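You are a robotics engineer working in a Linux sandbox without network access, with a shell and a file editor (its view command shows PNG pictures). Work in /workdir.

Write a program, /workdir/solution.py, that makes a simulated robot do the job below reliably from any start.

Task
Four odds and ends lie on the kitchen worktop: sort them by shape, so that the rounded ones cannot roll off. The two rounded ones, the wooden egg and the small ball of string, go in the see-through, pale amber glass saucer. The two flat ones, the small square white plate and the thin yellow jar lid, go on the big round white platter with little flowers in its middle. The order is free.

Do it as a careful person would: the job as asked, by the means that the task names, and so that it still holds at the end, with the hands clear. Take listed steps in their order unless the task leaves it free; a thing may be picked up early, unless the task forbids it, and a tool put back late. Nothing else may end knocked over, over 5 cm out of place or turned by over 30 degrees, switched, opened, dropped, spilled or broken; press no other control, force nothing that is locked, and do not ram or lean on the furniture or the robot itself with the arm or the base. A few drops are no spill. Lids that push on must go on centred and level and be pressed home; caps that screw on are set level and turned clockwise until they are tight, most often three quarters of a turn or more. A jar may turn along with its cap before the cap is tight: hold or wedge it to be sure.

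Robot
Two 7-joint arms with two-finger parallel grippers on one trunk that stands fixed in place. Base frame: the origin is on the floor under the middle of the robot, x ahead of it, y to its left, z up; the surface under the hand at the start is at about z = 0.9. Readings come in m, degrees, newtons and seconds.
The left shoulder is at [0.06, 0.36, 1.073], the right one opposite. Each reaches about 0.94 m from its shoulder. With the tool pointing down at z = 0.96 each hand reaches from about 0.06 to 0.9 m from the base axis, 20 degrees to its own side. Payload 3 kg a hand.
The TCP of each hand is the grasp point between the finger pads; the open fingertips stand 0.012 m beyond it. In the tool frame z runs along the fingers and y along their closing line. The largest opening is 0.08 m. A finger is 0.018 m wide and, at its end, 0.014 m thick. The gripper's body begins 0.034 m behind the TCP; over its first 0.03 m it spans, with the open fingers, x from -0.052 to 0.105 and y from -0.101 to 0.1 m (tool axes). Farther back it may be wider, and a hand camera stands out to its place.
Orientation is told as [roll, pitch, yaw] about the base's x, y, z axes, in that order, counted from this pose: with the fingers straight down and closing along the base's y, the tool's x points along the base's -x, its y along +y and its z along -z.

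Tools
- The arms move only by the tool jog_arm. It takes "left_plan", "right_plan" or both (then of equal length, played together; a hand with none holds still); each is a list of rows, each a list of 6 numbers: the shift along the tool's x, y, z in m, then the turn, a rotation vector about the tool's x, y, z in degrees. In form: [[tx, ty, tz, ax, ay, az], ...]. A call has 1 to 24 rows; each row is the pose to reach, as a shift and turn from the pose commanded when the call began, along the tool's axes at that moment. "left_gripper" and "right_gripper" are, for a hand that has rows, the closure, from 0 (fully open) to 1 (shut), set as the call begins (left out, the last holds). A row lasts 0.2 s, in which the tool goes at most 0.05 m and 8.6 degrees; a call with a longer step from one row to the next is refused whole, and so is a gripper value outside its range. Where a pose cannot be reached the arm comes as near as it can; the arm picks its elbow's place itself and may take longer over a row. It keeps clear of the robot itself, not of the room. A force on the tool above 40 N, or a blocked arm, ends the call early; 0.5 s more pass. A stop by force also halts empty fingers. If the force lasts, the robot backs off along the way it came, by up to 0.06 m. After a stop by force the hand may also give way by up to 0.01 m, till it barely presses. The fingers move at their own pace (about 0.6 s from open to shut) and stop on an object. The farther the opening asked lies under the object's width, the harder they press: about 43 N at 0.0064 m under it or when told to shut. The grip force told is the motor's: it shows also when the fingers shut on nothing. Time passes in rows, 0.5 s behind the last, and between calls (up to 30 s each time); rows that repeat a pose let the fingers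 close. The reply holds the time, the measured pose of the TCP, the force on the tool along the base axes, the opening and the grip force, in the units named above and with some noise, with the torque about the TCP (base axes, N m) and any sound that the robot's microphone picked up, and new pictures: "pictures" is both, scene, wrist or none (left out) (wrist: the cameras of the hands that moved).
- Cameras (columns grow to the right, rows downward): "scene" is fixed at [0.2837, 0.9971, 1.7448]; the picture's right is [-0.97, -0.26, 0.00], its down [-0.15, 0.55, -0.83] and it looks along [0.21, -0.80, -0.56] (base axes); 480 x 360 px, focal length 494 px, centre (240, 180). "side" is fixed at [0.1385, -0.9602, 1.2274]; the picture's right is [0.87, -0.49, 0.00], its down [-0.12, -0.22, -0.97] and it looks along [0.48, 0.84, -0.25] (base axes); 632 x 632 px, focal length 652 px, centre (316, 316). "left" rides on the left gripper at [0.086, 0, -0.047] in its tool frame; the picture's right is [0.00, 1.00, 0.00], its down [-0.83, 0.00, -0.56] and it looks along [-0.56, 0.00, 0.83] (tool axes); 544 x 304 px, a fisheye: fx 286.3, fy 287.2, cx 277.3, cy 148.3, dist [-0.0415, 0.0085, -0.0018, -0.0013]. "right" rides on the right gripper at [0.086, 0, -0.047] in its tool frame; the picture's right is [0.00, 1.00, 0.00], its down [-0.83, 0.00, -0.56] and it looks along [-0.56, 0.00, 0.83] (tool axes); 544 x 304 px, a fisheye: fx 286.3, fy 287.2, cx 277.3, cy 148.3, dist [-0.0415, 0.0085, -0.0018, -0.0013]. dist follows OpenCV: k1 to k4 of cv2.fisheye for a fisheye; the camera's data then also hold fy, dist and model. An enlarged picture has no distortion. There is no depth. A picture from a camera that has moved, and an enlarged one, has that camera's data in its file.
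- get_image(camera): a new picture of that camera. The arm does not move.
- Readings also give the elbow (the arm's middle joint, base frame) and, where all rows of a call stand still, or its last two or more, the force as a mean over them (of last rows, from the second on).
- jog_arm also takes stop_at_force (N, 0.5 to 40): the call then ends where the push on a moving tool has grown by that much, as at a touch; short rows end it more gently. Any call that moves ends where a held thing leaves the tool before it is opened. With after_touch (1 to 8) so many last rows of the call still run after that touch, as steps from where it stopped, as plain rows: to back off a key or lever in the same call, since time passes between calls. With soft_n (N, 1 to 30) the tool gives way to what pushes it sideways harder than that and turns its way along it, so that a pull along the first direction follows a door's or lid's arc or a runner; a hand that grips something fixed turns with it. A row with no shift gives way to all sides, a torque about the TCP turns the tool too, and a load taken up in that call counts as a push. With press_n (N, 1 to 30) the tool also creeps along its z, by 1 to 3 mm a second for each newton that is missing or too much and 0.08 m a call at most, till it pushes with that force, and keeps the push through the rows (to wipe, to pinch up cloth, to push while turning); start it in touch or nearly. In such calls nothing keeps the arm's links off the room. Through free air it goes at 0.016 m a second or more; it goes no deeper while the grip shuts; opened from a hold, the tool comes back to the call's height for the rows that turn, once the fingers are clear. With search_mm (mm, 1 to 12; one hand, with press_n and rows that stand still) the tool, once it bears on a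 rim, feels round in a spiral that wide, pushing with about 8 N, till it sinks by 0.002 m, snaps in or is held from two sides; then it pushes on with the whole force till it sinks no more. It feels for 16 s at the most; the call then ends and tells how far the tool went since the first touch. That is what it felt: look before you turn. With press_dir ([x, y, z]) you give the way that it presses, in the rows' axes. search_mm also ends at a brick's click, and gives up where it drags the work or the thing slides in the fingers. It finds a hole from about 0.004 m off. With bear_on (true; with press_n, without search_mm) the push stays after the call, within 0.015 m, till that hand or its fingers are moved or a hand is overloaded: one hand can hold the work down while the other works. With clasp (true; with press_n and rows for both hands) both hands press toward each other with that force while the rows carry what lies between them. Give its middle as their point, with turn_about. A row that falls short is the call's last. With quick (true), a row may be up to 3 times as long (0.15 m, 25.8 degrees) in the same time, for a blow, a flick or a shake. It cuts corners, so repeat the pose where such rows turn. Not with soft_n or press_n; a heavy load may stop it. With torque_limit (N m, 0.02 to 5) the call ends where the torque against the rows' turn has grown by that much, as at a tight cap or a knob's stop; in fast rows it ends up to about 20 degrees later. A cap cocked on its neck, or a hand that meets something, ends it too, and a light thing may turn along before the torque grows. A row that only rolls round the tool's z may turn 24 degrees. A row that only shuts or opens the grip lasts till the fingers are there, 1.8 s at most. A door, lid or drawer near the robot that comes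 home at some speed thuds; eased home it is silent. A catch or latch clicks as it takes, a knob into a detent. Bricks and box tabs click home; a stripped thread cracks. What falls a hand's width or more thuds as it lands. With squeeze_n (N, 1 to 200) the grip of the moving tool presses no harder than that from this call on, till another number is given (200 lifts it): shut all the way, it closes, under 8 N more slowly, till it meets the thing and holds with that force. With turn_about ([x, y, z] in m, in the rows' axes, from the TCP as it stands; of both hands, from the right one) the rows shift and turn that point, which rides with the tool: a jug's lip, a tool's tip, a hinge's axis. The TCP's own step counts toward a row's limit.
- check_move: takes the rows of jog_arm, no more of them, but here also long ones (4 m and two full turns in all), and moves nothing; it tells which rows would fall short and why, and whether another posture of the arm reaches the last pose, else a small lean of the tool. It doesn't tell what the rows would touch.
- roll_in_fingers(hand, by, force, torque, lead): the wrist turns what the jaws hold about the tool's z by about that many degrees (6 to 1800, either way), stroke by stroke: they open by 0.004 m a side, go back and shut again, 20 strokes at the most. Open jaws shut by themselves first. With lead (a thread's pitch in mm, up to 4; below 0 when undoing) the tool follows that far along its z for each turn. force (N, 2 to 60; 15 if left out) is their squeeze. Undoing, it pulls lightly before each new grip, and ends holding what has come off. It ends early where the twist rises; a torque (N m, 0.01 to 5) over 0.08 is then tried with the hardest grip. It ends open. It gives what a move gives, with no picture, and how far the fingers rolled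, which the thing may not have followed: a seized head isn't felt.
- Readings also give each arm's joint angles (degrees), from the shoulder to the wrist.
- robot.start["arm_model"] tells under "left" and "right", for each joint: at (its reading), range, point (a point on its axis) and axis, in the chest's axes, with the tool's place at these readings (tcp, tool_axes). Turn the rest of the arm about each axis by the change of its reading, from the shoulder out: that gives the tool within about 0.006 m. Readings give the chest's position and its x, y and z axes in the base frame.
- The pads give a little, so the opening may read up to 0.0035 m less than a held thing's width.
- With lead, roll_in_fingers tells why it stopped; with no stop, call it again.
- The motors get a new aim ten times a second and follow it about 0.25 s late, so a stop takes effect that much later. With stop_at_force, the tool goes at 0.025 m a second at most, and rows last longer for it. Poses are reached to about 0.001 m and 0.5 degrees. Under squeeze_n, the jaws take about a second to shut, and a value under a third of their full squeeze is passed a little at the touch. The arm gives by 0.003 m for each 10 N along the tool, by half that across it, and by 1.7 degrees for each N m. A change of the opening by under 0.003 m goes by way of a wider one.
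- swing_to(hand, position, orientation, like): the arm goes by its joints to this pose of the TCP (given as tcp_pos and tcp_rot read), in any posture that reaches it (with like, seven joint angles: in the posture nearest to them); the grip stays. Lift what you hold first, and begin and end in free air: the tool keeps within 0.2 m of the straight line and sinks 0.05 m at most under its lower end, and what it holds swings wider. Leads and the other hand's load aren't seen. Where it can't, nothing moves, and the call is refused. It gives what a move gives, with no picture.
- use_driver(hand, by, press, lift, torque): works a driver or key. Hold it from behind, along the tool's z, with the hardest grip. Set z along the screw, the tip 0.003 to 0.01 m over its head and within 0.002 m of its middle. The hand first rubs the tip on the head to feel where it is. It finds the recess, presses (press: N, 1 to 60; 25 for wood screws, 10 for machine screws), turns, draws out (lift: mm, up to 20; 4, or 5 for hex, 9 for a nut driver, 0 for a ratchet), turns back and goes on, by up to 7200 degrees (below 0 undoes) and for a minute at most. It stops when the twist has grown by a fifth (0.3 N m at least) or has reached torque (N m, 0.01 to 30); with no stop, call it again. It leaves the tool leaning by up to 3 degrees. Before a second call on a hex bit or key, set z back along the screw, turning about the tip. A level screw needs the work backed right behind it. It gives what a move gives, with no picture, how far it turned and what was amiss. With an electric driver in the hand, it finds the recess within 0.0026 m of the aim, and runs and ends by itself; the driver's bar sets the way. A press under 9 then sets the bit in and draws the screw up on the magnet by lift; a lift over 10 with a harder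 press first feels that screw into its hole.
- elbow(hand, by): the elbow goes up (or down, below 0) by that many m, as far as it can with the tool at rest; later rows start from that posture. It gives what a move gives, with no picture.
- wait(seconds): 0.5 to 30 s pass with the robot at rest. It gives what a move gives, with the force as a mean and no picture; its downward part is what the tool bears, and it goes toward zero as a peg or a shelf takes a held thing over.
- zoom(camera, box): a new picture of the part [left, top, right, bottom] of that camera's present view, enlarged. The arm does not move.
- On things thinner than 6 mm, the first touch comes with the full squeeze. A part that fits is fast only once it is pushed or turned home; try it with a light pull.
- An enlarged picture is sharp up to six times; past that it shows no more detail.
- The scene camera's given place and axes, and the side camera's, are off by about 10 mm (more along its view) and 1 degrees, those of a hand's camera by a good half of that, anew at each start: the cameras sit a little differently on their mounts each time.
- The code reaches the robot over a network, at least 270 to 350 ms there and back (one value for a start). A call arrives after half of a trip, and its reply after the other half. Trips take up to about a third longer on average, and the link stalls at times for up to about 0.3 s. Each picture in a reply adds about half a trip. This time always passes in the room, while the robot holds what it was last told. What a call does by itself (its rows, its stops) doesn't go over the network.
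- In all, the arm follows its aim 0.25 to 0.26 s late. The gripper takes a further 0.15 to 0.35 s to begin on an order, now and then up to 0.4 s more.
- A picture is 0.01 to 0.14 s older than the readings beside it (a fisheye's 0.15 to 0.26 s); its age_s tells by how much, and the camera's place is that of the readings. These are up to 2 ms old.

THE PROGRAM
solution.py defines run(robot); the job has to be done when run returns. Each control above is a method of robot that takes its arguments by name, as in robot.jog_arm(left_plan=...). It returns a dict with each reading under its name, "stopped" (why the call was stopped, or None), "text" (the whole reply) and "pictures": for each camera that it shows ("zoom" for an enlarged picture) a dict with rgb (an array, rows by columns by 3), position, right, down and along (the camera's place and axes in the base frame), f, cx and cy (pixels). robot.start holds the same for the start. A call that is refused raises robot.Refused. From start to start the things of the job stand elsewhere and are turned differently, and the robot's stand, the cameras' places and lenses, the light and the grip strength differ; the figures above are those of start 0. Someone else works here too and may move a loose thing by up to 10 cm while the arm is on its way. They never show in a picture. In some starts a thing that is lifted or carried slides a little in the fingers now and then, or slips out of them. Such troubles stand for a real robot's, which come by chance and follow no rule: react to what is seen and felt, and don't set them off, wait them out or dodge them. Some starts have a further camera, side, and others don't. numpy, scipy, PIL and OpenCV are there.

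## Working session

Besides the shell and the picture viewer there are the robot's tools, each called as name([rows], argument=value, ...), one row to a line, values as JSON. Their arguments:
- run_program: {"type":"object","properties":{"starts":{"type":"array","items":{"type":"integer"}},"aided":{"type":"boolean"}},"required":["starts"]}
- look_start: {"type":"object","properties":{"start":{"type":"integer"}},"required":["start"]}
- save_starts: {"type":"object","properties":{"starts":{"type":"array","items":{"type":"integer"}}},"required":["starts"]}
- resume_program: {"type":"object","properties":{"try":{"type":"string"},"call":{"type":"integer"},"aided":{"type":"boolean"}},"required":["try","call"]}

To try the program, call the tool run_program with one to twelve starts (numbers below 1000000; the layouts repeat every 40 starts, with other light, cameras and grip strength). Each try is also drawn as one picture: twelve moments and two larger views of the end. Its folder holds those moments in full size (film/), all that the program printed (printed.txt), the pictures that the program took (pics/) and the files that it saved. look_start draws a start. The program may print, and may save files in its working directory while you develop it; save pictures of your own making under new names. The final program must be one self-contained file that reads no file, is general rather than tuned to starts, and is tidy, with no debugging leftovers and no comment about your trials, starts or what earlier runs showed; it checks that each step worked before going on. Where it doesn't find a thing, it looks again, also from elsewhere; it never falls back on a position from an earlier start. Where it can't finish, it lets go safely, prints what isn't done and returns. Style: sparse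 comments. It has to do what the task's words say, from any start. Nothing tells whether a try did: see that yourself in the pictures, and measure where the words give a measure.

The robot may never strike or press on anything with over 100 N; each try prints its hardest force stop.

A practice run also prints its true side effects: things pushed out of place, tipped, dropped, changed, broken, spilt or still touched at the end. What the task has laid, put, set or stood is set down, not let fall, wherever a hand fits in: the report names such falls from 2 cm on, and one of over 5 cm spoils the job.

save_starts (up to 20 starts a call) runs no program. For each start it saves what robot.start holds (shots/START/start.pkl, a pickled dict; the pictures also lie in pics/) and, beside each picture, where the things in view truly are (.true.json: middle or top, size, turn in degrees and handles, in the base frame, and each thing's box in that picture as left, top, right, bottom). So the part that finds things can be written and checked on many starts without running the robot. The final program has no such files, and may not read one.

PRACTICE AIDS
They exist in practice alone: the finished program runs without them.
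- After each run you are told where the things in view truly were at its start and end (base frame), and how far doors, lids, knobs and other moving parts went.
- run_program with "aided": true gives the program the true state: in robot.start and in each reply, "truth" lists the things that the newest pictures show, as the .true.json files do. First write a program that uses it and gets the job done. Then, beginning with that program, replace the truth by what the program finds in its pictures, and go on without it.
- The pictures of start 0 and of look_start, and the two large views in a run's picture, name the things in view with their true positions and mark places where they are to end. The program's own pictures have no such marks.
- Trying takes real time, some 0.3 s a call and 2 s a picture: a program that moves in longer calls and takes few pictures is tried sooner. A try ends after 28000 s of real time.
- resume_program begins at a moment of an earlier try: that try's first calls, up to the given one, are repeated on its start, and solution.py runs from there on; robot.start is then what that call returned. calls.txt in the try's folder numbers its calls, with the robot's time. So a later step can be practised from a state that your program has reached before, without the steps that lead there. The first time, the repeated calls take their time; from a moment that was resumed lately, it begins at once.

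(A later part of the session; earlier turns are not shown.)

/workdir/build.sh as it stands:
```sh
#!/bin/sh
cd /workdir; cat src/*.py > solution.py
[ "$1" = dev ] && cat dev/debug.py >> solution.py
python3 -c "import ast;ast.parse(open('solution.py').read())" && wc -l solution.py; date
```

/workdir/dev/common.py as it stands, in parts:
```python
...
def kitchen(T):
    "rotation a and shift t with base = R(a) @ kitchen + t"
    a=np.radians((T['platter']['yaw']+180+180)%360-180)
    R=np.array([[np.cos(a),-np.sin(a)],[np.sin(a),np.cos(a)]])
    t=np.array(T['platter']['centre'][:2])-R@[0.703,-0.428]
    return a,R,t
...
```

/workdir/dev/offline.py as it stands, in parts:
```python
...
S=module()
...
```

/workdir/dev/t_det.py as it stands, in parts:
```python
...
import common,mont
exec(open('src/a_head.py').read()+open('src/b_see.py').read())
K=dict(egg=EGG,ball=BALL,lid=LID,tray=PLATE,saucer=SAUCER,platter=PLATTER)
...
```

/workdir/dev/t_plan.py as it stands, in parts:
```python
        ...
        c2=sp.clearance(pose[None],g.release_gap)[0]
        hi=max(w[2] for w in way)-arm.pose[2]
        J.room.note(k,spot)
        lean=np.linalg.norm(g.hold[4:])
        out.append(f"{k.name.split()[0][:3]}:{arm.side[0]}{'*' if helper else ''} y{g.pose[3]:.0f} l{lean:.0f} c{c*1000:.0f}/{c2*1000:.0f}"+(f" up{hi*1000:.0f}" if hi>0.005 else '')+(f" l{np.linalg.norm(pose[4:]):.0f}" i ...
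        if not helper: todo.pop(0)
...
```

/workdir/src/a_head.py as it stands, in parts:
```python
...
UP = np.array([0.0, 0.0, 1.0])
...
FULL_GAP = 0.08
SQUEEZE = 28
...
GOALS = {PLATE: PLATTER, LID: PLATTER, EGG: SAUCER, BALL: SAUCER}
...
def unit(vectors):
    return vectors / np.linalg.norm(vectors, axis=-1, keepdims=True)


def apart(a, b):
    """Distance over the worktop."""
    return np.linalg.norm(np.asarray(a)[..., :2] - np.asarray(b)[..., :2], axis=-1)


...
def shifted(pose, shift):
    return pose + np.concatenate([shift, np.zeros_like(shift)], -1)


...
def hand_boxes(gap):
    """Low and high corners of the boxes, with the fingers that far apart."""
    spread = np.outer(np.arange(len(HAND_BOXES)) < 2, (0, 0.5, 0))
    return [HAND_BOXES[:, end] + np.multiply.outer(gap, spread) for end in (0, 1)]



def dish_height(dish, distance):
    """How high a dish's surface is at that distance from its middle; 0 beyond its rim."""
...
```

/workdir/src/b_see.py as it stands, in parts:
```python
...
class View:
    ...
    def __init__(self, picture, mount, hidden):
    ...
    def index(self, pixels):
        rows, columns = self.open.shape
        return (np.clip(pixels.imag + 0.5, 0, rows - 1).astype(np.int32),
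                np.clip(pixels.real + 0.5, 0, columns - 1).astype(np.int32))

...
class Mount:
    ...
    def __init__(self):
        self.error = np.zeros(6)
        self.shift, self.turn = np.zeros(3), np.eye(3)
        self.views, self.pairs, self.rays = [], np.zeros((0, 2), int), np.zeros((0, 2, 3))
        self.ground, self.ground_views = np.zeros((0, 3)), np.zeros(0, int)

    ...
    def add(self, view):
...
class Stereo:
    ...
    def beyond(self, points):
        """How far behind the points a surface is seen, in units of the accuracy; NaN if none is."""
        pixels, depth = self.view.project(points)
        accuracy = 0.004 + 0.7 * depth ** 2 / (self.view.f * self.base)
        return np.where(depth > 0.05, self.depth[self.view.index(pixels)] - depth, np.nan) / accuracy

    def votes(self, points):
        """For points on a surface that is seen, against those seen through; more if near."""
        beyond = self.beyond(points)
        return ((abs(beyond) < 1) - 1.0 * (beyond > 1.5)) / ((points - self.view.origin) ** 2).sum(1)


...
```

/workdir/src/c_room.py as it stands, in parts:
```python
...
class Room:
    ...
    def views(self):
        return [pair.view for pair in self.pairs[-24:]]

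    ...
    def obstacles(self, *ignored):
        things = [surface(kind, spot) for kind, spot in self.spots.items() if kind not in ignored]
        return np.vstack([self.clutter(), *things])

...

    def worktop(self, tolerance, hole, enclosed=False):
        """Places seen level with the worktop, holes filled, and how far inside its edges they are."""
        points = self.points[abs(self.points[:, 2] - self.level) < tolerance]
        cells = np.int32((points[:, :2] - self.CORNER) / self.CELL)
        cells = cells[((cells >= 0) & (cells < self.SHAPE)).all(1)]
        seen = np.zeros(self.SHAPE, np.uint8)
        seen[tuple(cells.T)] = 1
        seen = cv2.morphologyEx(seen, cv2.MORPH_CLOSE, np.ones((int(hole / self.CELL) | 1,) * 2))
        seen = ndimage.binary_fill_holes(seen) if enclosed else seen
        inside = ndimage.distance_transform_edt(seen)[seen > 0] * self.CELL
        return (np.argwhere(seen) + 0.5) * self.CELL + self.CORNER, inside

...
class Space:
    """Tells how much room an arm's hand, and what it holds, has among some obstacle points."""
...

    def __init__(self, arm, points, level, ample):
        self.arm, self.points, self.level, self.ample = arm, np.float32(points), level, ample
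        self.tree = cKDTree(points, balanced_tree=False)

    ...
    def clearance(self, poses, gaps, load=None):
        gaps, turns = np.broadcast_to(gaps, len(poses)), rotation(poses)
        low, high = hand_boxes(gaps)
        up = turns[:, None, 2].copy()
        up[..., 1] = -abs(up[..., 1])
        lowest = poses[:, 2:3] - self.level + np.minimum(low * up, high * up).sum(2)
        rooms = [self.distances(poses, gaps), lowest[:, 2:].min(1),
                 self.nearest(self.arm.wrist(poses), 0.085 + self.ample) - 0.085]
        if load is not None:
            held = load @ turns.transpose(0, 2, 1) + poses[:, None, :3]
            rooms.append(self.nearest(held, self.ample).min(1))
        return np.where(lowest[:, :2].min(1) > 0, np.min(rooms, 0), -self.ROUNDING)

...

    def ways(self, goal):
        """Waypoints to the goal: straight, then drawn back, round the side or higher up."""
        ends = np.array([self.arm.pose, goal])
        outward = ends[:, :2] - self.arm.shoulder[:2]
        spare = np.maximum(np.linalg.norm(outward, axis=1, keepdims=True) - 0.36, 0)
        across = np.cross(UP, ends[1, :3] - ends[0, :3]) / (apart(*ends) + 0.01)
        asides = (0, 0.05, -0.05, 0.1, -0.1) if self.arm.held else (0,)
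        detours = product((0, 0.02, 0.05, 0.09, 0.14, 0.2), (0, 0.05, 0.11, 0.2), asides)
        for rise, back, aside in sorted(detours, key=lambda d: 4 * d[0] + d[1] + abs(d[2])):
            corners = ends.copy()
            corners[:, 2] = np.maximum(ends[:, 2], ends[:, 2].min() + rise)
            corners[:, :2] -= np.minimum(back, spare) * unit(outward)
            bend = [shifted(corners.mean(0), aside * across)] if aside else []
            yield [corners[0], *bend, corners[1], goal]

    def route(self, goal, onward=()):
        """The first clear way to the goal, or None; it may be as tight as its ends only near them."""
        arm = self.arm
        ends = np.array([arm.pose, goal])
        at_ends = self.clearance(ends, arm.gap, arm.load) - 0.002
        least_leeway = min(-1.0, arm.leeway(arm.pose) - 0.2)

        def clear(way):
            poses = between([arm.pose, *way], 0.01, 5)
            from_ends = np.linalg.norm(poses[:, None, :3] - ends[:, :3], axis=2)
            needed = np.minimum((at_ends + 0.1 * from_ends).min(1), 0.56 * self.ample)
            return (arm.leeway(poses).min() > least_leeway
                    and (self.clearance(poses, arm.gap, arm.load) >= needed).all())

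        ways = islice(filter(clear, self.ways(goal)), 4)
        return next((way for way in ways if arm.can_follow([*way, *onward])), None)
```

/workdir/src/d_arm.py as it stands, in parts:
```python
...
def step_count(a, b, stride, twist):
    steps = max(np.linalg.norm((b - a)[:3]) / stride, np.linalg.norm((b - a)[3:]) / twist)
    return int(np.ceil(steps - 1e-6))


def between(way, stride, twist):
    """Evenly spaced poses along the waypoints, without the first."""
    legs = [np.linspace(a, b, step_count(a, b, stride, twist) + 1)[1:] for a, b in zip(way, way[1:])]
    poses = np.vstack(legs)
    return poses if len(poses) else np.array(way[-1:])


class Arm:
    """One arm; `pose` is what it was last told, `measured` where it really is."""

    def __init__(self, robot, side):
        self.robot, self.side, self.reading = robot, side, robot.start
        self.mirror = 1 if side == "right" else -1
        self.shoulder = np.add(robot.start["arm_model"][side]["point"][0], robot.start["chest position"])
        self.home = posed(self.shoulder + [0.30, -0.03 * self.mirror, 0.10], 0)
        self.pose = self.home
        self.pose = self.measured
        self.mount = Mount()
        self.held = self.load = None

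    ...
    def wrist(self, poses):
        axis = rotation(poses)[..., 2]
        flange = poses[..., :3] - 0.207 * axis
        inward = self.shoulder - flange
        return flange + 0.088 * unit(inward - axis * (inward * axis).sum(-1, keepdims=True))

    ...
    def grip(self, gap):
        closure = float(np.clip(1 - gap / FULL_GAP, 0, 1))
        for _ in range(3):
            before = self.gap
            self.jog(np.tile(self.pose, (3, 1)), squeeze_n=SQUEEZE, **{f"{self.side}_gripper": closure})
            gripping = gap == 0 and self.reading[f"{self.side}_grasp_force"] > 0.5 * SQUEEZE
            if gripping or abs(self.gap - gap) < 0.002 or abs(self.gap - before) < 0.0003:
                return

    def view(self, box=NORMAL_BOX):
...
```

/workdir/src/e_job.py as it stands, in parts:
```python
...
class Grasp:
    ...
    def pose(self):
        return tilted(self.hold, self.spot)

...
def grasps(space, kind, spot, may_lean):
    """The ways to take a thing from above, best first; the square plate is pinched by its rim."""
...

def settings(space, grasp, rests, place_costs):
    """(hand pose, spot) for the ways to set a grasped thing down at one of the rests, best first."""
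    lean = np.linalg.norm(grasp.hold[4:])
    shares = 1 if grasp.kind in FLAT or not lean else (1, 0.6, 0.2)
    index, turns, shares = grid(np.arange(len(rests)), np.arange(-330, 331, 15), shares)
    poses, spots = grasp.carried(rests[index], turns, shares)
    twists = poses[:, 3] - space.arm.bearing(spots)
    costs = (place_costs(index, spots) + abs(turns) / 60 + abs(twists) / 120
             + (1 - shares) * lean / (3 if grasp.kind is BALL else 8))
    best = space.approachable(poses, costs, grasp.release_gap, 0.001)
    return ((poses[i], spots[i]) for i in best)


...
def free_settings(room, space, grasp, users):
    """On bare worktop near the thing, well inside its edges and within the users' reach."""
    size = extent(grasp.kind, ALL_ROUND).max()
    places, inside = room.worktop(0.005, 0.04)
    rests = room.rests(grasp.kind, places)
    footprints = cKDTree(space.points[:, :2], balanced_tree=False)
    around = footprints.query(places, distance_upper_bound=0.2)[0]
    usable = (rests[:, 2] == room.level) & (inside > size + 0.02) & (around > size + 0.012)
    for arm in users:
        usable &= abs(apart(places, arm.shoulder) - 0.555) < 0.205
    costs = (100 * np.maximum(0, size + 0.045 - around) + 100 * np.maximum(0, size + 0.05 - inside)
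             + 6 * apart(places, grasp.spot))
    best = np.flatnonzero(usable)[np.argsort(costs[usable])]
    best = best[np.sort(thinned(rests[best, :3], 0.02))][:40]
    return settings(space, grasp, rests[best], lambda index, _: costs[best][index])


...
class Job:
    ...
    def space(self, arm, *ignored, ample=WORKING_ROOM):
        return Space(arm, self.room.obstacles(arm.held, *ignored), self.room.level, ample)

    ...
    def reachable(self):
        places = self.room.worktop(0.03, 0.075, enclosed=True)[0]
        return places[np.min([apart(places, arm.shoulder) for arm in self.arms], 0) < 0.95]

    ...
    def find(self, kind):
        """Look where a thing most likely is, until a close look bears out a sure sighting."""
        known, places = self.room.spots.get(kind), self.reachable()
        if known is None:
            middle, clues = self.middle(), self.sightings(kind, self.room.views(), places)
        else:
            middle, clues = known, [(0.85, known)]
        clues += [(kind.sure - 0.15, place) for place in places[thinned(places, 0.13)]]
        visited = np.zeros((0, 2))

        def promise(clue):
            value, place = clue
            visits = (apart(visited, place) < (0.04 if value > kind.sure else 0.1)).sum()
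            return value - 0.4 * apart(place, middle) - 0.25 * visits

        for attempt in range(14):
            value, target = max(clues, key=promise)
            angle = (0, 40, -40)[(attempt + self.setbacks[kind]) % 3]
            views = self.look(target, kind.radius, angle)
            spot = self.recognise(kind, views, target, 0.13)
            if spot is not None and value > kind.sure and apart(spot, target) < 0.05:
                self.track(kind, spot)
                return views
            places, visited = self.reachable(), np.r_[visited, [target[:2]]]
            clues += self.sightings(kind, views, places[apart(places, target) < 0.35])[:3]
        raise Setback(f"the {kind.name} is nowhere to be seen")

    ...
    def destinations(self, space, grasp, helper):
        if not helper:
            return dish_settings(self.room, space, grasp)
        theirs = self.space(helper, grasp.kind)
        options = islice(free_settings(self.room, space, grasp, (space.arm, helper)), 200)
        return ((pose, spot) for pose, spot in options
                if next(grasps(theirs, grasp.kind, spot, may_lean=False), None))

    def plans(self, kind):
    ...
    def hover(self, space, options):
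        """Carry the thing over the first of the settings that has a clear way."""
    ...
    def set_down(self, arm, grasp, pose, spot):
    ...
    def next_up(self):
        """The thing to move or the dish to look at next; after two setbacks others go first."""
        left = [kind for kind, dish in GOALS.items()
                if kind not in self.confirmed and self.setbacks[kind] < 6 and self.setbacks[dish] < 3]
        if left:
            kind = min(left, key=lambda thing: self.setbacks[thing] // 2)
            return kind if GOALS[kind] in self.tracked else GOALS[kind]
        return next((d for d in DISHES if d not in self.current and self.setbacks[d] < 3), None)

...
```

View /workdir/runs/010_start11/film.png

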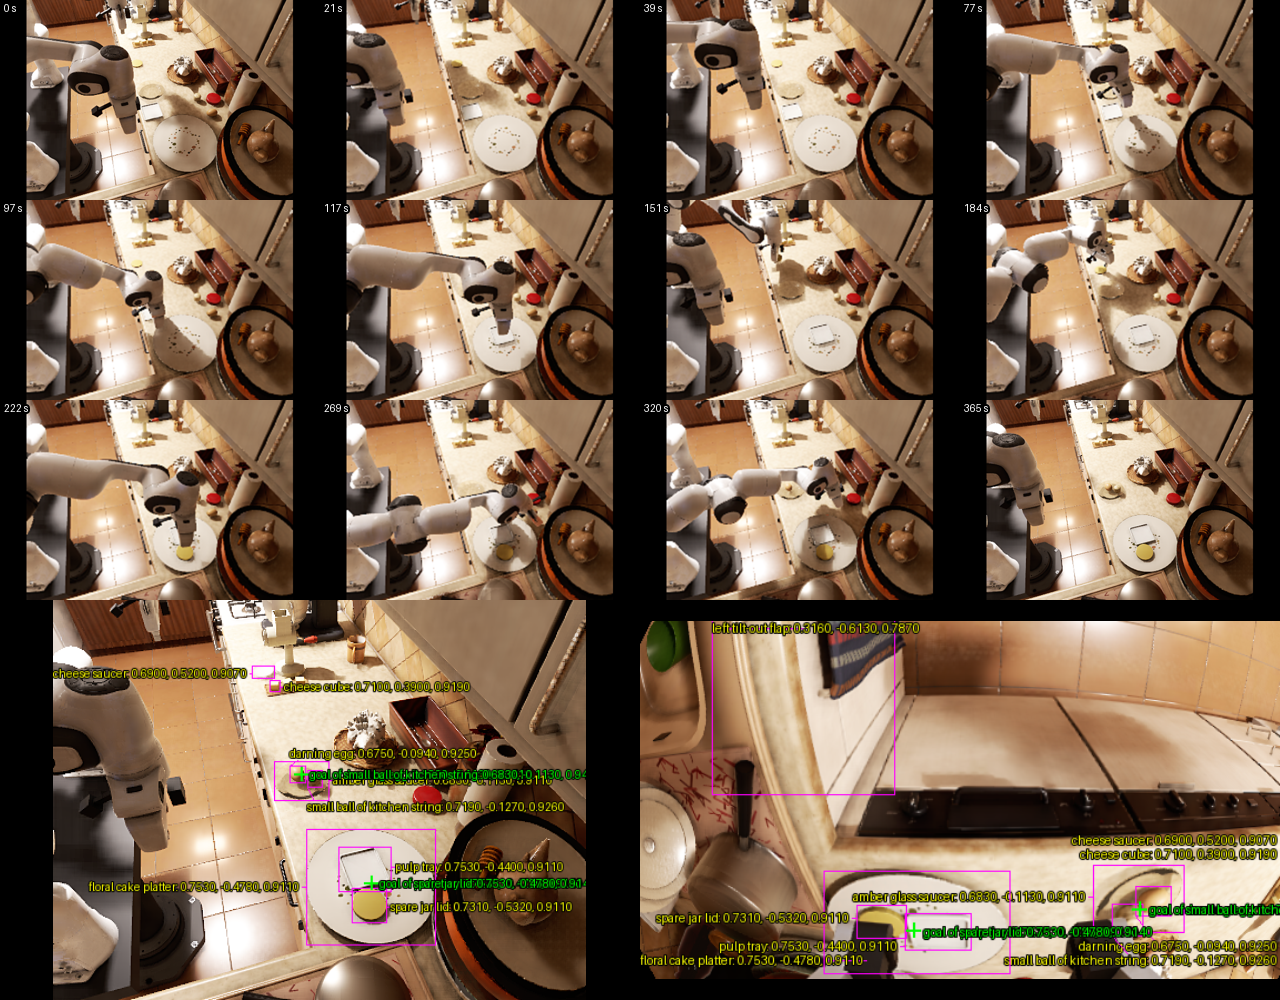

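```bash
cd /workdir && grep -n "" runs/010_start11/trace.txt | sed -n '/pick @69/,/transfer @81/p' | cut -c1-200; grep -n "" runs/010_start37/trace.txt | sed -n '/pick @180/,/pick @194/p' | cut -c1-200
```

```text
53:pick @69 t138.8 left yellow lid [0.659, 0.164, 0.914] [-18.0, 0.0, 0.0] gap 0.080 clear 0.025
54:  detect lid* v[22] 0.98 [0.66, 0.164] | -0.08 [0.651, 0.117] tint [0.39, -0.01] err [1.0, -0.0] 0.2s
55:   #71 t141.6 l n6 [0.6602, 0.1643, 0.9292] [-0.3, -0.1, -17.8] gap 0.0801 0.2 F [-0.7, -0.2, 0.2]  
56:   #72 t144.8 l n12 [0.6596, 0.1634, 0.9125] [-0.2, 0.0, -17.8] gap 0.0801 0.1 F [0.2, -0.9, 0.0] {'t_force': 3.5} row 11 TOUCH
57:   #73 t146.2 l n3 [0.6595, 0.1634, 0.9136] [-0.3, -0.1, -17.8] gap 0.0801 0.1 F [-0.3, 0.5, 0.0]  
58:   #74 t148.6 l n3 [0.6598, 0.1642, 0.9133] [-0.3, -0.1, -17.8] gap 0.0769 20.3 F [-0.8, -0.2, -0.2] {'gripper': 1.0} 
59:   #75 t150.7 l n6 [0.6599, 0.1641, 0.9593] [-0.3, -0.1, -17.9] gap 0.0769 21.6 F [-0.7, 0.0, -0.6]  
60:   #77 t153.5 l n7 [0.6673, 0.092, 0.9599] [-0.2, 0.1, -18.2] gap 0.0769 21.0 F [0.0, 0.0, 0.1]  
61:set_down @77 t153.5 [0.668, 0.093, 0.914] [-18.0, 0.0, 0.0] spot [0.668, 0.093, 0.9, 0.0, 0.0, 0.0] clear 0.025
62:   #78 t156.4 l n18 [0.6679, 0.0924, 0.9234] [-0.2, 0.0, -18.3] gap 0.0271 0.0 F [-0.8, 0.9, 1.3] {'t_force': 3.5} row 10 TOUCH
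63:SETBACK the yellow lid is not in the fingers
64:let_go @78 t156.4 
65:   #79 t157.9 l n3 [0.668, 0.0923, 0.9235] [-0.2, 0.0, -18.3] gap 0.0002 16.6 F [0.3, 0.2, 0.2] {'gripper': 1.0} 
66:   #80 t160.1 l n3 [0.6681, 0.0923, 0.9232] [-0.2, -0.1, -18.2] gap 0.0798 0.1 F [-0.3, -0.7, -0.3] {'gripper': 0.0} 
67:   #81 t162.5 l n8 [0.668, 0.0917, 0.9779] [-0.2, -0.1, -18.2] gap 0.0798 0.1 F [0.6, -0.2, 0.0]  
68:transfer @81 t162.5 yellow lid level 0.8995 l[-2.0, -1.3, -0.6] r[-5.5, -2.9, 10.0]
149:pick @180 t366.2 left ball of string [0.507, 0.488, 0.923] [-82.0, 0.0, 0.0] gap 0.059 clear 0.017
150:  detect string* v[55] 0.87 [0.507, 0.492] | 0.28 [0.507, 0.469] tint [0.1, 0.04] err [-1.0, 3.0] 0.4s
151:   #182 t371.0 l n14 [0.5074, 0.4864, 0.922] [-0.2, 0.0, -81.4] gap 0.0591 0.0 F [-0.6, -0.9, 0.2] {'t_force': 3.5} 
152:   #183 t372.9 l n3 [0.5075, 0.4865, 0.922] [-0.2, 0.0, -81.4] gap 0.0387 22.9 F [-0.3, 0.5, -0.5] {'gripper': 1.0} 
153:   #184 t375.6 l n6 [0.5077, 0.4873, 0.9676] [-0.1, 0.0, -81.3] gap 0.0002 17.8 F [-1.2, 0.2, -0.4]  stopped in row 6 (left hand): the held thing left the tool; the commanded pose is now the measu
154:SETBACK the left arm did not get through: stopped in row 6 (left hand): the held thing left the tool; the commanded pose is now the measured one
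155:let_go @184 t375.6 
156:   #185 t377.1 l n3 [0.5077, 0.4873, 0.9676] [-0.1, 0.0, -81.3] gap 0.0002 17.6 F [-0.4, 0.7, -0.6] {'gripper': 1.0} 
157:transfer @185 t377.1 ball of string level 0.9002 l[2.4, 2.3, 3.0] r[-2.5, -9.4, -0.6]
158:   #187 t382.5 l n19 [0.4778, 0.4789, 1.0038] [-0.1, 0.2, -12.8] gap 0.0002 18.0 F [-1.3, -0.2, 0.0]  
159:   #188 t387.3 l n20 [0.5443, 0.4989, 1.0195] [0.0, 0.1, 55.8] gap 0.0002 17.8 F [1.1, -0.2, -0.5]  
160:   #190 t389.5 l n4 [0.5031, 0.5273, 1.0202] [-0.1, 0.0, 55.8] gap 0.0002 18.1 F [0.9, -0.2, 0.5]  
161:  detect string v[56, 57] 0.75 [0.512, 0.491] | 0.16 [0.596, 0.54] tint [0.08, 0.02] err [-1.0, -2.0] 0.6s
162:   #192 t394.4 l n3 [0.5033, 0.5273, 1.0202] [0.0, 0.0, 55.8] gap 0.0587 0.1 F [0.6, 0.0, -0.2] {'gripper': 0.26} 
163:   #194 t397.0 l n6 [0.5078, 0.4881, 0.9785] [0.0, -5.9, 38.7] gap 0.0587 0.1 F [0.1, 0.5, 0.3]  
164:pick @194 t397.0 left ball of string [0.512, 0.491, 0.923] [39.0, 4.0, -5.0] gap 0.059 clear 0.025
```

```bash
cd /workdir && python3 - <<'EOF'
p='dev/t_plan.py'; s=open(p).read()
s=s.replace("        hi=max(w[2] for w in way)-arm.pose[2]\n","        hi=max(w[2] for w in way)-arm.pose[2]\n        _a,_R,_t=kitchen(T); kx=((S.between([arm.pose,*way],0.01,5)[:,:2]-_t)@_R)[:,0]; edge=kx.min()-0.52; bend=len(way)>3 or S.apart(way[0],arm.pose)>0.001\n")
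s=s.replace("+(f\" up{hi*1000:.0f}\" if hi>0.005 else '')","+(f\" up{hi*1000:.0f}\" if hi>0.005 else '')+(f\" BEND e{edge*1000:.0f}\" if bend else '')")
open(p,'w').write(s)
EOF
(python3 dev/t_plan.py $(seq 0 19) > /tmp/a.txt & python3 dev/t_plan.py $(seq 20 39) > /tmp/b.txt; wait); cat /tmp/a.txt /tmp/b.txt
```

```text
0 squ:r y0 l0 c25/25 | yel:l* y-7 l0 c25/25 | yel:r y44 l0 c25/16 | woo:r y86 l0 c25/6 BEND e86 | bal:r y190 l31 c10/6 8.8s
1 squ:l y-45 l0 c25/25 | yel:l y47 l0 c25/15 | woo:l y-44 l0 c25/10 | bal:l y-2 l0 c23/8 up20 3.7s
2 squ:r y15 l0 c25/25 | yel:l* y-7 l0 c25/25 | yel:r y44 l0 c25/16 | woo:r y45 l0 c25/10 | bal:r y-19 l24 c10/7 6.9s
3 squ:r y0 l0 c18/25 | yel:l* y-15 l0 c25/25 | yel:r y44 l0 c25/13 | woo:r y42 l0 c23/10 | bal:r y50 l6 c23/7 6.6s
4 squ:r y4 l0 c25/25 | yel:l* y-6 l0 c25/23 | yel:r y44 l0 c25/16 BEND e87 | woo:r y-50 l0 c25/9 | bal:r y11 l6 c21/8 BEND e121 6.4s
5 squ:r y0 l0 c25/25 | yel:r y38 l0 c23/13 BEND e87 | woo:r y83 l0 c25/10 | bal:r y38 l30 c11/8 4.2s
6 squ:r y0 l0 c18/25 BEND e81 | yel:r y44 l0 c25/13 | woo:r y-27 l0 c17/6 | bal:r y-37 l24 c9/9 5.2s
7 squ:r y0 l0 c24/25 | yel:l* y-12 l0 c25/25 | yel:r y44 l0 c25/16 BEND e87 | woo:r y-18 l0 c20/8 | bal:r y51 l0 c24/7 6.2s
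8 squ:r y0 l0 c18/25 | yel:l* y-49 l0 c25/25 | yel:r y44 l0 c25/13 | woo:r y66 l8 c19/11 | bal:r y-36 l24 c14/8 8.4s
9 squ:r y0 l0 c18/25 BEND e81 | yel:l* y-13 l0 c25/25 | yel:r y44 l0 c25/13 BEND e75 | woo:r y16 l0 c22/6 | bal:r y-44 l14 c17/6 BEND e126 7.7s
10 squ:r y0 l0 c25/25 | yel:l* y-7 l0 c25/25 | yel:r y44 l0 c25/16 | woo:r y95 l0 c25/9 BEND e140 | bal:r y-23 l34 c6/15 up20 BEND e71 7.6s
11 squ:r y0 l0 c18/25 | yel:l* y-18 l0 c25/25 | yel:r y38 l0 c25/16 | woo:r y191 l36 c8/6 | bal:r y30 l30 c12/10 7.8s
12 squ:r y0 l0 c25/25 | yel:r y41 l0 c25/14 BEND e78 | woo:r y80 l0 c25/10 | bal:r y10 l12 c20/7 BEND e53 4.9s
13 squ:r y0 l0 c18/25 BEND e81 | yel:l* y-9 l0 c25/25 | yel:r y44 l0 c25/13 BEND e75 | woo:r y-4 l0 c9/8 | bal:r y-26 l12 c15/8 up20 BEND e99 7.3s
14 squ:r y3 l0 c25/25 | yel:l* y-8 l0 c25/22 | yel:r y46 l0 c25/16 BEND e33 | woo:r y10 l0 c25/9 | bal:r y68 l18 c23/8 6.9s
15 squ:r y0 l0 c18/25 BEND e81 | yel:r y45 l0 c25/13 BEND e65 | woo:r y-1 l0 c9/8 | bal:r y11 l12 c22/7 5.3s
16 squ:r y0 l0 c18/25 | yel:l* y-9 l0 c25/25 | yel:r y44 l0 c25/13 | woo:r y71 l0 c25/9 | bal:r y-12 l25 c7/9 8.6s
17 squ:r y0 l0 c25/25 | yel:l* y-10 l0 c25/22 | yel:r y45 l0 c25/17 BEND e78 | woo:r y0 l0 c25/10 | bal:r y80 l18 c22/7 BEND e103 7.2s
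18 squ:r y0 l0 c18/25 | yel:r y17 l0 c19/13 up20 | woo:r y-5 l0 c20/6 | bal:r y63 l0 c25/7 4.8s
19 squ:r y0 l0 c18/25 | yel:r y35 l0 c25/15 | woo:r y-81 l0 c25/6 | bal:r y64 l6 c20/9 4.9s
20 squ:r y0 l0 c18/25 BEND e81 | yel:l* y-8 l0 c25/25 | yel:r y44 l0 c25/13 BEND e75 | woo:r y90 l0 c14/10 | bal:r y11 l0 c24/7 6.8s
21 squ:r y0 l0 c25/25 BEND e80 | yel:l* y-11 l0 c25/25 | yel:r y44 l0 c25/16 up20 | woo:r y49 l0 c15/9 | bal:r y44 l0 c24/8 6.6s
22 squ:r y0 l0 c25/25 | yel:r y22 l0 c25/16 | woo:r y194 l30 c9/9 up20 | bal:r y11 l0 c25/7 6.3s
23 squ:r y0 l0 c18/25 | yel:l* y-15 l0 c25/21 | yel:r y40 l0 c25/15 | woo:r y38 l0 c24/9 | bal:r y9 l24 c23/8 6.3s
24 squ:l y17 l0 c25/25 up20 | yel:l y64 l0 c25/14 up20 | woo:l y2 l6 c19/6 | bal:l y4 l0 c25/7 5.3s
25 squ:r y0 l0 c18/25 | yel:l* y-12 l0 c25/25 | yel:r y44 l0 c25/13 BEND e75 | woo:r y36 l0 c19/9 | bal:r y46 l6 c23/7 7.0s
26 squ:r y-10 l0 c25/25 | yel:r y42 l0 c25/14 | woo:r y52 l0 c25/10 | bal:r y49 l0 c25/7 4.2s
27 squ:r y0 l0 c18/25 | yel:l* y-12 l0 c25/25 | yel:r y44 l0 c25/13 | woo:r y-75 l0 c15/9 | bal:r y6 l6 c25/8 BEND e145 7.1s
28 squ:r y0 l0 c22/25 | yel:l* y-12 l0 c25/23 | yel:r y21 l0 c25/13 | woo:r y35 l0 c15/9 BEND e106 | bal:r y22 l0 c25/8 6.4s
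29 squ:r y0 l0 c18/25 BEND e81 | yel:r y40 l0 c25/15 BEND e97 | woo:r y96 l0 c25/6 | bal:r y-26 l12 c18/9 up20 5.1s
30 squ:r y0 l0 c18/25 BEND e81 | yel:l* y-6 l0 c25/25 | yel:r y44 l0 c25/13 BEND e75 | woo:r y95 l0 c25/6 | bal:r y58 l6 c19/9 6.8s
31 squ:r y0 l0 c18/25 | yel:l* y-5 l0 c25/25 | yel:r y44 l0 c25/13 BEND e75 | woo:r y70 l0 c25/10 | bal:r y57 l6 c25/7 7.2s
32 squ:r y4 l0 c25/25 | yel:l* y-5 l0 c25/25 | yel:r y23 l0 c25/13 | woo:r y-30 l0 c21/10 BEND e96 | bal:r y58 l34 c9/14 BEND e139 6.8s
33 squ:r y0 l0 c25/25 | yel:l* y-17 l0 c25/25 | yel:r y42 l0 c25/15 BEND e70 | woo:r y43 l0 c25/10 | bal:r y5 l6 c25/7 BEND e50 6.6s
34 squ:r y0 l0 c18/25 BEND e81 | yel:r y42 l0 c25/14 | woo:r y-30 l0 c10/10 | bal:r y-1 l6 c22/8 BEND e148 4.8s
35 squ:r y0 l0 c18/25 | yel:l* y-7 l0 c25/25 | yel:r y38 l0 c25/16 | woo:r y188 l30 c16/10 | bal:r y9 l18 c25/8 8.4s
36 squ:r y0 l0 c25/25 BEND e80 | yel:l* y-3 l0 c24/25 | yel:r y8 l0 c23/13 BEND e88 | woo:r y7 l0 c11/10 | bal:r y76 l18 c22/8 7.0s
37 squ:l y-45 l0 c25/25 | yel:l y70 l0 c24/14 up20 | woo:l y80 l0 c14/8 up20 | bal:l y54 l0 c25/7 4.3s
38 squ:r y0 l0 c18/25 | yel:r y43 l0 c25/13 BEND e87 | woo:r y-7 l0 c9/6 | bal:r y42 l6 c23/7 5.4s
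39 squ:r y0 l0 c25/25 | yel:r y45 l0 c25/17 | woo:r y-24 l0 c10/10 BEND e109 | bal:r y58 l18 c17/8 4.3s
```

```bash
cd /workdir && cp -r src src_v3 && python3 - <<'EOF'
def sub(p,old,new):
    s=open(p).read(); assert s.count(old)==1,(p,old,s.count(old)); open(p,'w').write(s.replace(old,new))
c='src/c_room.py'; e='src/e_job.py'; d='src/d_arm.py'; a='src/a_head.py'; b='src/b_see.py'
sub(c,'''    def __init__(self, arm, points, level, ample):
        self.arm, self.points, self.level, self.ample = arm, np.float32(points), level, ample
''','''    def __init__(self, arm, room, points, ample):
        self.arm, self.room, self.points, self.ample = arm, room, np.float32(points), ample
''')
sub(c,"lowest = poses[:, 2:3] - self.level +","lowest = poses[:, 2:3] - self.room.level +")
s=open(c).read()
old=s[s.index("    def ways(self, goal):"):s.index("    def route(")]
new='''    def ways(self, goal):
        """Waypoints to the goal, best first; what is held should stay well over the worktop."""
        ends = np.array([self.arm.pose, goal])
        outward = ends[:, :2] - self.arm.shoulder[:2]
        spare = np.maximum(np.linalg.norm(outward, axis=1, keepdims=True) - 0.36, 0)
        across = np.cross(UP, ends[1, :3] - ends[0, :3]) / (apart(*ends) + 0.01)
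        asides = (0, 0.05, -0.05, 0.1, -0.1) if self.arm.held else (0,)
        ways, costs = [], []
        for rise, back, aside in product((0, 0.02, 0.05, 0.09, 0.14, 0.2), (0, 0.05, 0.11, 0.2),
                                         asides):
            corners = ends.copy()
            corners[:, 2] = np.maximum(ends[:, 2], ends[:, 2].min() + rise)
            corners[:, :2] -= np.minimum(back, spare) * unit(outward)
            bend = [shifted(corners.mean(0), aside * across)] if aside else []
            ways.append(np.array([corners[0], *bend, corners[1], goal]))
            costs.append(4 * rise + back + abs(aside))
        if self.arm.held:
            places, inside = self.room.worktop()
            safe = cKDTree(np.r_[places[inside > 0.065], ends[:, :2]])
            costs = np.add(costs, [10 * safe.query(way[:, :2])[0].max() for way in ways])
        return [ways[i] for i in np.argsort(costs, kind="stable")]

'''
sub(c,old,new)
sub(c,'''    def worktop(self, tolerance, hole, enclosed=False):
        """Places seen level with the worktop, holes filled, and how far inside its edges they are."""
''','''    def worktop(self, bare=False):
        """Places on the worktop, or on its bare parts, and how far inside the edges they are."""
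        tolerance, hole = (0.005, 0.04) if bare else (0.03, 0.075)
''')
sub(c,"seen = ndimage.binary_fill_holes(seen) if enclosed else seen","seen = seen if bare else ndimage.binary_fill_holes(seen)")
sub(e,"room.worktop(0.005, 0.04)","room.worktop(bare=True)")
sub(e,"self.room.worktop(0.03, 0.075, enclosed=True)[0]","self.room.worktop()[0]")
sub(e,"Space(arm, self.room.obstacles(arm.held, *ignored), self.room.level, ample)","Space(arm, self.room, self.room.obstacles(arm.held, *ignored), ample)")
sub(e,"(kind.sure - 0.15, place)","(kind.sure - 0.2, place)")
sub(e,"value - 0.4 * apart(place, middle) - 0.25 * visits","value - 0.25 * (apart(place, middle) + visits)")
sub(d,'''    """One arm; `pose` is what it was last told, `measured` where it really is."""
''','''    """One arm; `pose` is what it was last told, `measured` where it really is."""
    pose = np.zeros(6)
''')
sub(d,"        self.pose = self.home\n","")
sub(a,"for end in (0, 1)]\n\n\n\n","for end in (0, 1)]\n\n\n")
EOF
./build.sh; awk 'length>100{print FILENAME":"FNR": "$0}' src/*.py
```

```text
1354 solution.py
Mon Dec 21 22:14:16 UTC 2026
src/a_head.py:38: # The shut hand in the tool frame, mirrored in y: fingertip, finger, body, rear block, camera, wrist.
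src/b_see.py:50:         r, g, b = np.moveaxis(np.log(cv2.GaussianBlur(np.float32(self.rgb), (0, 0), 0.7) + 10), 2, 0)
src/b_see.py:95:         self.ground_views = np.r_[self.ground_views, np.full(len(ground), self.views.index(pair.view))]
src/b_see.py:192:         return np.where(depth > 0.05, self.depth[self.view.index(pixels)] - depth, np.nan) / accuracy
src/b_see.py:197:         return ((abs(beyond) < 1) - 1.0 * (beyond > 1.5)) / ((points - self.view.origin) ** 2).sum(1)
src/c_room.py:106:         """From the hand at each pose to the nearest point: up to `ample`, below 0 if it is inside."""
src/c_room.py:117:         squares = [((points - np.clip(points, low + self.ROUNDING, high - self.ROUNDING)) ** 2).sum(0)
src/c_room.py:118:                    for points, (low, high) in zip([from_finger] * 2 + [from_tcp] * len(boxes), boxes)]
src/c_room.py:154:         """As ranked, but only poses that the hand can also come to, and leave, along its fingers."""
src/c_room.py:183:         """The first clear way to the goal, or None; it may be as tight as its ends only near them."""
src/d_arm.py:11:     legs = [np.linspace(a, b, step_count(a, b, stride, twist) + 1)[1:] for a, b in zip(way, way[1:])]
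src/d_arm.py:23:         self.shoulder = np.add(robot.start["arm_model"][side]["point"][0], robot.start["chest position"])
src/d_arm.py:99:         if np.linalg.norm(error[:3]) > 0.012 or abs(error[3:]).max() > 4 or (stopped and not touched):
src/d_arm.py:121:         """Work off the arm's own error until the hand is there, to `tolerance` across the fingers."""
src/d_arm.py:140:             self.jog(np.tile(self.pose, (3, 1)), squeeze_n=SQUEEZE, **{f"{self.side}_gripper": closure})
src/e_job.py:63:     """(hand pose, spot) for the ways to set a grasped thing down at one of the rests, best first."""
src/e_job.py:90:                 costs += np.maximum(0, unit(spots[:, :2] - centre[:2]) @ unit(place[:2] - centre[:2]))
src/e_job.py:200:         """A close stereo pair of a place, steeply and from `angle` degrees aside if there is room."""
src/e_job.py:305:         direct = sorted(self.arms, key=lambda a: max(apart(spot, a.shoulder), apart(dish, a.shoulder)))
src/e_job.py:308:                 if helper and next(grasps(self.space(helper, kind), kind, spot, may_lean=False), None):
src/e_job.py:400:                 self.set_down(arm, grasp, *self.hover(space, free_settings(self.room, space, grasp, [arm])))
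src/e_job.py:455:                 if kind not in self.confirmed and self.setbacks[kind] < 6 and self.setbacks[dish] < 3]
```

```bash
cd /workdir && python3 - <<'EOF'
def sub(p,old,new):
    s=open(p).read(); assert s.count(old)==1,(p,old,s.count(old)); open(p,'w').write(s.replace(old,new))
c='src/c_room.py'; e='src/e_job.py'; d='src/d_arm.py'; a='src/a_head.py'; b='src/b_see.py'
sub(a,"# The shut hand in the tool frame, mirrored in y: fingertip, finger, body, rear block, camera, wrist.","# The shut hand in the tool frame, mirrored in y: tip, finger, body, rear block, camera, wrist.")
sub(b,"        r, g, b = np.moveaxis(np.log(cv2.GaussianBlur(np.float32(self.rgb), (0, 0), 0.7) + 10), 2, 0)\n","        r, g, b = cv2.split(np.log(cv2.GaussianBlur(np.float32(self.rgb), (0, 0), 0.7) + 10))\n")
sub(b,"        self.ground_views = np.r_[self.ground_views, np.full(len(ground), self.views.index(pair.view))]\n","        self.seen_in = np.r_[self.seen_in, np.full(len(ground), self.views.index(pair.view))]\n")
s=open(b).read().replace("self.ground_views","self.seen_in"); open(b,'w').write(s)
sub(b,"        return np.where(depth > 0.05, self.depth[self.view.index(pixels)] - depth, np.nan) / accuracy\n","        seen = np.where(depth > 0.05, self.depth[self.view.index(pixels)], np.nan)\n        return (seen - depth) / accuracy\n")
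sub(b,'''        beyond = self.beyond(points)
        return ((abs(beyond) < 1) - 1.0 * (beyond > 1.5)) / ((points - self.view.origin) ** 2).sum(1)
''','''        beyond, squares = self.beyond(points), ((points - self.view.origin) ** 2).sum(1)
        return ((abs(beyond) < 1) - 1.0 * (beyond > 1.5)) / squares
''')
sub(c,'"""From the hand at each pose to the nearest point: up to `ample`, below 0 if it is inside."""','"""From the hand at each pose to the nearest point: up to `ample`, below 0 if inside."""')
sub(c,'''        squares = [((points - np.clip(points, low + self.ROUNDING, high - self.ROUNDING)) ** 2).sum(0)
                   for points, (low, high) in zip([from_finger] * 2 + [from_tcp] * len(boxes), boxes)]
''','''        cores = zip(boxes[:, 0] + self.ROUNDING, boxes[:, 1] - self.ROUNDING)
        squares = [((points - np.clip(points, *core)) ** 2).sum(0)
                   for points, core in zip([from_finger] * 2 + [from_tcp] * len(boxes), cores)]
''')
sub(c,'"""As ranked, but only poses that the hand can also come to, and leave, along its fingers."""','"""As ranked, but only poses that the hand can come to and leave along its fingers."""')
sub(c,'"""The first clear way to the goal, or None; it may be as tight as its ends only near them."""','"""The best clear way to the goal, or None; only near its ends may it be as tight as they."""'.replace("only near its ends may it be as tight as they","it may be tight only near tight ends"))
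sub(d,'''    legs = [np.linspace(a, b, step_count(a, b, stride, twist) + 1)[1:] for a, b in zip(way, way[1:])]
    poses = np.vstack(legs)
''','''    poses = np.vstack([np.linspace(a, b, step_count(a, b, stride, twist) + 1)[1:]
                       for a, b in zip(way, way[1:])])
''')
sub(d,'''        self.shoulder = np.add(robot.start["arm_model"][side]["point"][0], robot.start["chest position"])
''','''        self.shoulder = np.add(robot.start["chest position"],
                               robot.start["arm_model"][side]["point"][0])
''')
sub(d,'''        if np.linalg.norm(error[:3]) > 0.012 or abs(error[3:]).max() > 4 or (stopped and not touched):
''','''        astray = np.linalg.norm(error[:3]) > 0.012 or abs(error[3:]).max() > 4
        if astray or (stopped and not touched):
''')
sub(d,'''"""Work off the arm's own error until the hand is there, to `tolerance` across the fingers."""''','''"""Work off the arm's own error, down to `tolerance` along the closing line."""''')
sub(d,'''        closure = float(np.clip(1 - gap / FULL_GAP, 0, 1))
''','''        closure = {f"{self.side}_gripper": float(np.clip(1 - gap / FULL_GAP, 0, 1))}
''')
sub(d,'''squeeze_n=SQUEEZE, **{f"{self.side}_gripper": closure})''','''squeeze_n=SQUEEZE, **closure)''')
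sub(e,'"""(hand pose, spot) for the ways to set a grasped thing down at one of the rests, best first."""','"""(hand pose, spot) for the ways to set a grasped thing down at the rests, best first."""')
sub(e,'''                costs += np.maximum(0, unit(spots[:, :2] - centre[:2]) @ unit(place[:2] - centre[:2]))
''','''                costs += np.maximum(0, unit((spots - centre)[:, :2]) @ unit(place[:2] - centre[:2]))
''')
sub(e,'"""A close stereo pair of a place, steeply and from `angle` degrees aside if there is room."""','"""A close stereo pair of a place, if possible steeply and from `angle` degrees aside."""')
sub(e,'''        direct = sorted(self.arms, key=lambda a: max(apart(spot, a.shoulder), apart(dish, a.shoulder)))
''','''        direct = sorted(self.arms, key=lambda a: apart([spot, dish], a.shoulder).max())
''')
sub(e,'''                if helper and next(grasps(self.space(helper, kind), kind, spot, may_lean=False), None):
''','''                if helper and upright_grasp(self.space(helper, kind), kind, spot):
''')
sub(e,'''        return ((pose, spot) for pose, spot in options
                if next(grasps(theirs, grasp.kind, spot, may_lean=False), None))
''','''        return ((pose, spot) for pose, spot in options if upright_grasp(theirs, grasp.kind, spot))
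''')
sub(e,'''def settings(space, grasp, rests, place_costs):''','''def upright_grasp(space, kind, spot):
    return next(grasps(space, kind, spot, may_lean=False), None)


def settings(space, grasp, rests, place_costs):''')
sub(e,'''                self.set_down(arm, grasp, *self.hover(space, free_settings(self.room, space, grasp, [arm])))
''','''                options = free_settings(self.room, space, grasp, [arm])
                self.set_down(arm, grasp, *self.hover(space, options))
''')
sub(e,'''        left = [kind for kind, dish in GOALS.items()
                if kind not in self.confirmed and self.setbacks[kind] < 6 and self.setbacks[dish] < 3]
''','''        left = [kind for kind, dish in GOALS.items() if kind not in self.confirmed
                and self.setbacks[kind] < 6 and self.setbacks[dish] < 3]
''')
EOF
./build.sh; awk 'length>100{print FILENAME":"FNR": "$0}' src/*.py; python3 -m pyflakes solution.py 2>&1 | head; python3 dev/t_plan.py 14 33 12 10; python3 dev/t_vis.py view/a.png 009_start1:24:tray; ./build.sh dev
```

```text
1362 solution.py
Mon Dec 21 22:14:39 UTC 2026
python3.13: No module named pyflakes
009_start1:24:tray 0.77 [0.784 0.162 0.905 1.309 0.    0.   ] match [0.77] tint [ 0.07 -0.04 -0.04] relief -0.08 err 1
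009_start1:24:tray 0.43 [ 0.818  0.035  0.917  0.171  0.041 -0.36 ] match [0.47] tint [ 0.25  0.06 -0.05] relief -0.79 err 130
1444 solution.py
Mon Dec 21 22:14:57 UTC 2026Traceback (most recent call last):
  File "/workdir/dev/t_plan.py", line 17, in <module>
    if J.space(arm).route(S.backed(g.pose,S.APPROACH)): ok=True; break
       ~~~~~~~~~~~~~~~~~~^^^^^^^^^^^^^^^^^^^^^^^^^^^^^
ValueError: The truth value of an array with more than one element is ambiguous. Use a.any() or a.all()
```

```bash
cd /workdir && python3 - <<'EOF'
def sub(p,old,new):
    s=open(p).read(); assert s.count(old)==1,(p,old,s.count(old)); open(p,'w').write(s.replace(old,new))
c='src/c_room.py'
sub(c,"ways.append(np.array([corners[0], *bend, corners[1], goal]))","ways.append([corners[0], *bend, corners[1], goal])")
sub(c,"safe.query(way[:, :2])[0].max()","safe.query(np.array(way)[:, :2])[0].max()")
EOF
awk 'length>100{print FILENAME":"FNR": "$0}' src/*.py; python3 dev/t_plan.py 14 33 12 10;  ./build.sh dev
cat > dev/sum.sh <<'EOF'
#!/bin/sh
# short summary of runs: dev/sum.sh 011
for d in runs/$1_start*; do echo "== $d $(tail -1 $d/trace.txt)"; grep -E "SETBACK|Traceback|REFUSED|EXTRA" $d/trace.txt | cut -c1-150; 
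grep -E "^pick|^set_down" $d/trace.txt | awk '{c=$NF; if (c<0.005) print}' | cut -c1-130
grep "detect" $d/trace.txt | sed 's/ tint \[[^]]*\]//' | awk '/^  detect/{n++} n<=6{printf "%s ", $2; for(i=3;i<=NF;i++) if ($i ~ /\]$/) {printf "%s ", $(i+1); break}} END{print "| detects", n}'
done
EOF
chmod +x dev/sum.sh; dev/sum.sh 010
```

```text
14 squ:r y3 l0 c25/25 | yel:l* y-8 l0 c25/22 | yel:r y46 l0 c25/16 up20 | woo:r y10 l0 c25/9 | bal:r y68 l18 c23/8 8.6s
33 squ:r y0 l0 c25/25 | yel:l* y-17 l0 c25/25 | yel:r y42 l0 c25/15 up20 | woo:r y43 l0 c25/10 | bal:r y5 l6 c25/7 BEND e50 8.7s
12 squ:r y0 l0 c25/25 | yel:r y41 l0 c25/14 BEND e78 | woo:r y80 l0 c25/10 | bal:r y10 l12 c20/7 BEND e53 5.3s
10 squ:r y0 l0 c25/25 | yel:l* y-7 l0 c25/25 | yel:r y44 l0 c25/16 | woo:r y95 l0 c25/9 BEND e97 | bal:r y-23 l34 c6/15 up20 BEND e71 8.4s
1444 solution.py
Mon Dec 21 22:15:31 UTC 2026
== runs/010_start11 END cpu 79 views 45 calls 171 t 365.1
SETBACK the yellow lid is not in the fingers
platter 0.67 saucer 0.69 plate 0.74 lid 0.79 egg 0.59 string 0.58 | detects 35
== runs/010_start37 END cpu 104 views 64 calls 216 t 447.5
SETBACK the left arm did not get through: stopped in row 6 (left hand): the held thing left the tool; the commanded pose is now the measured one
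platter 0.59 saucer 0.50 plate 0.66 lid 0.09 egg 0.68 string 0.71 | detects 53
```

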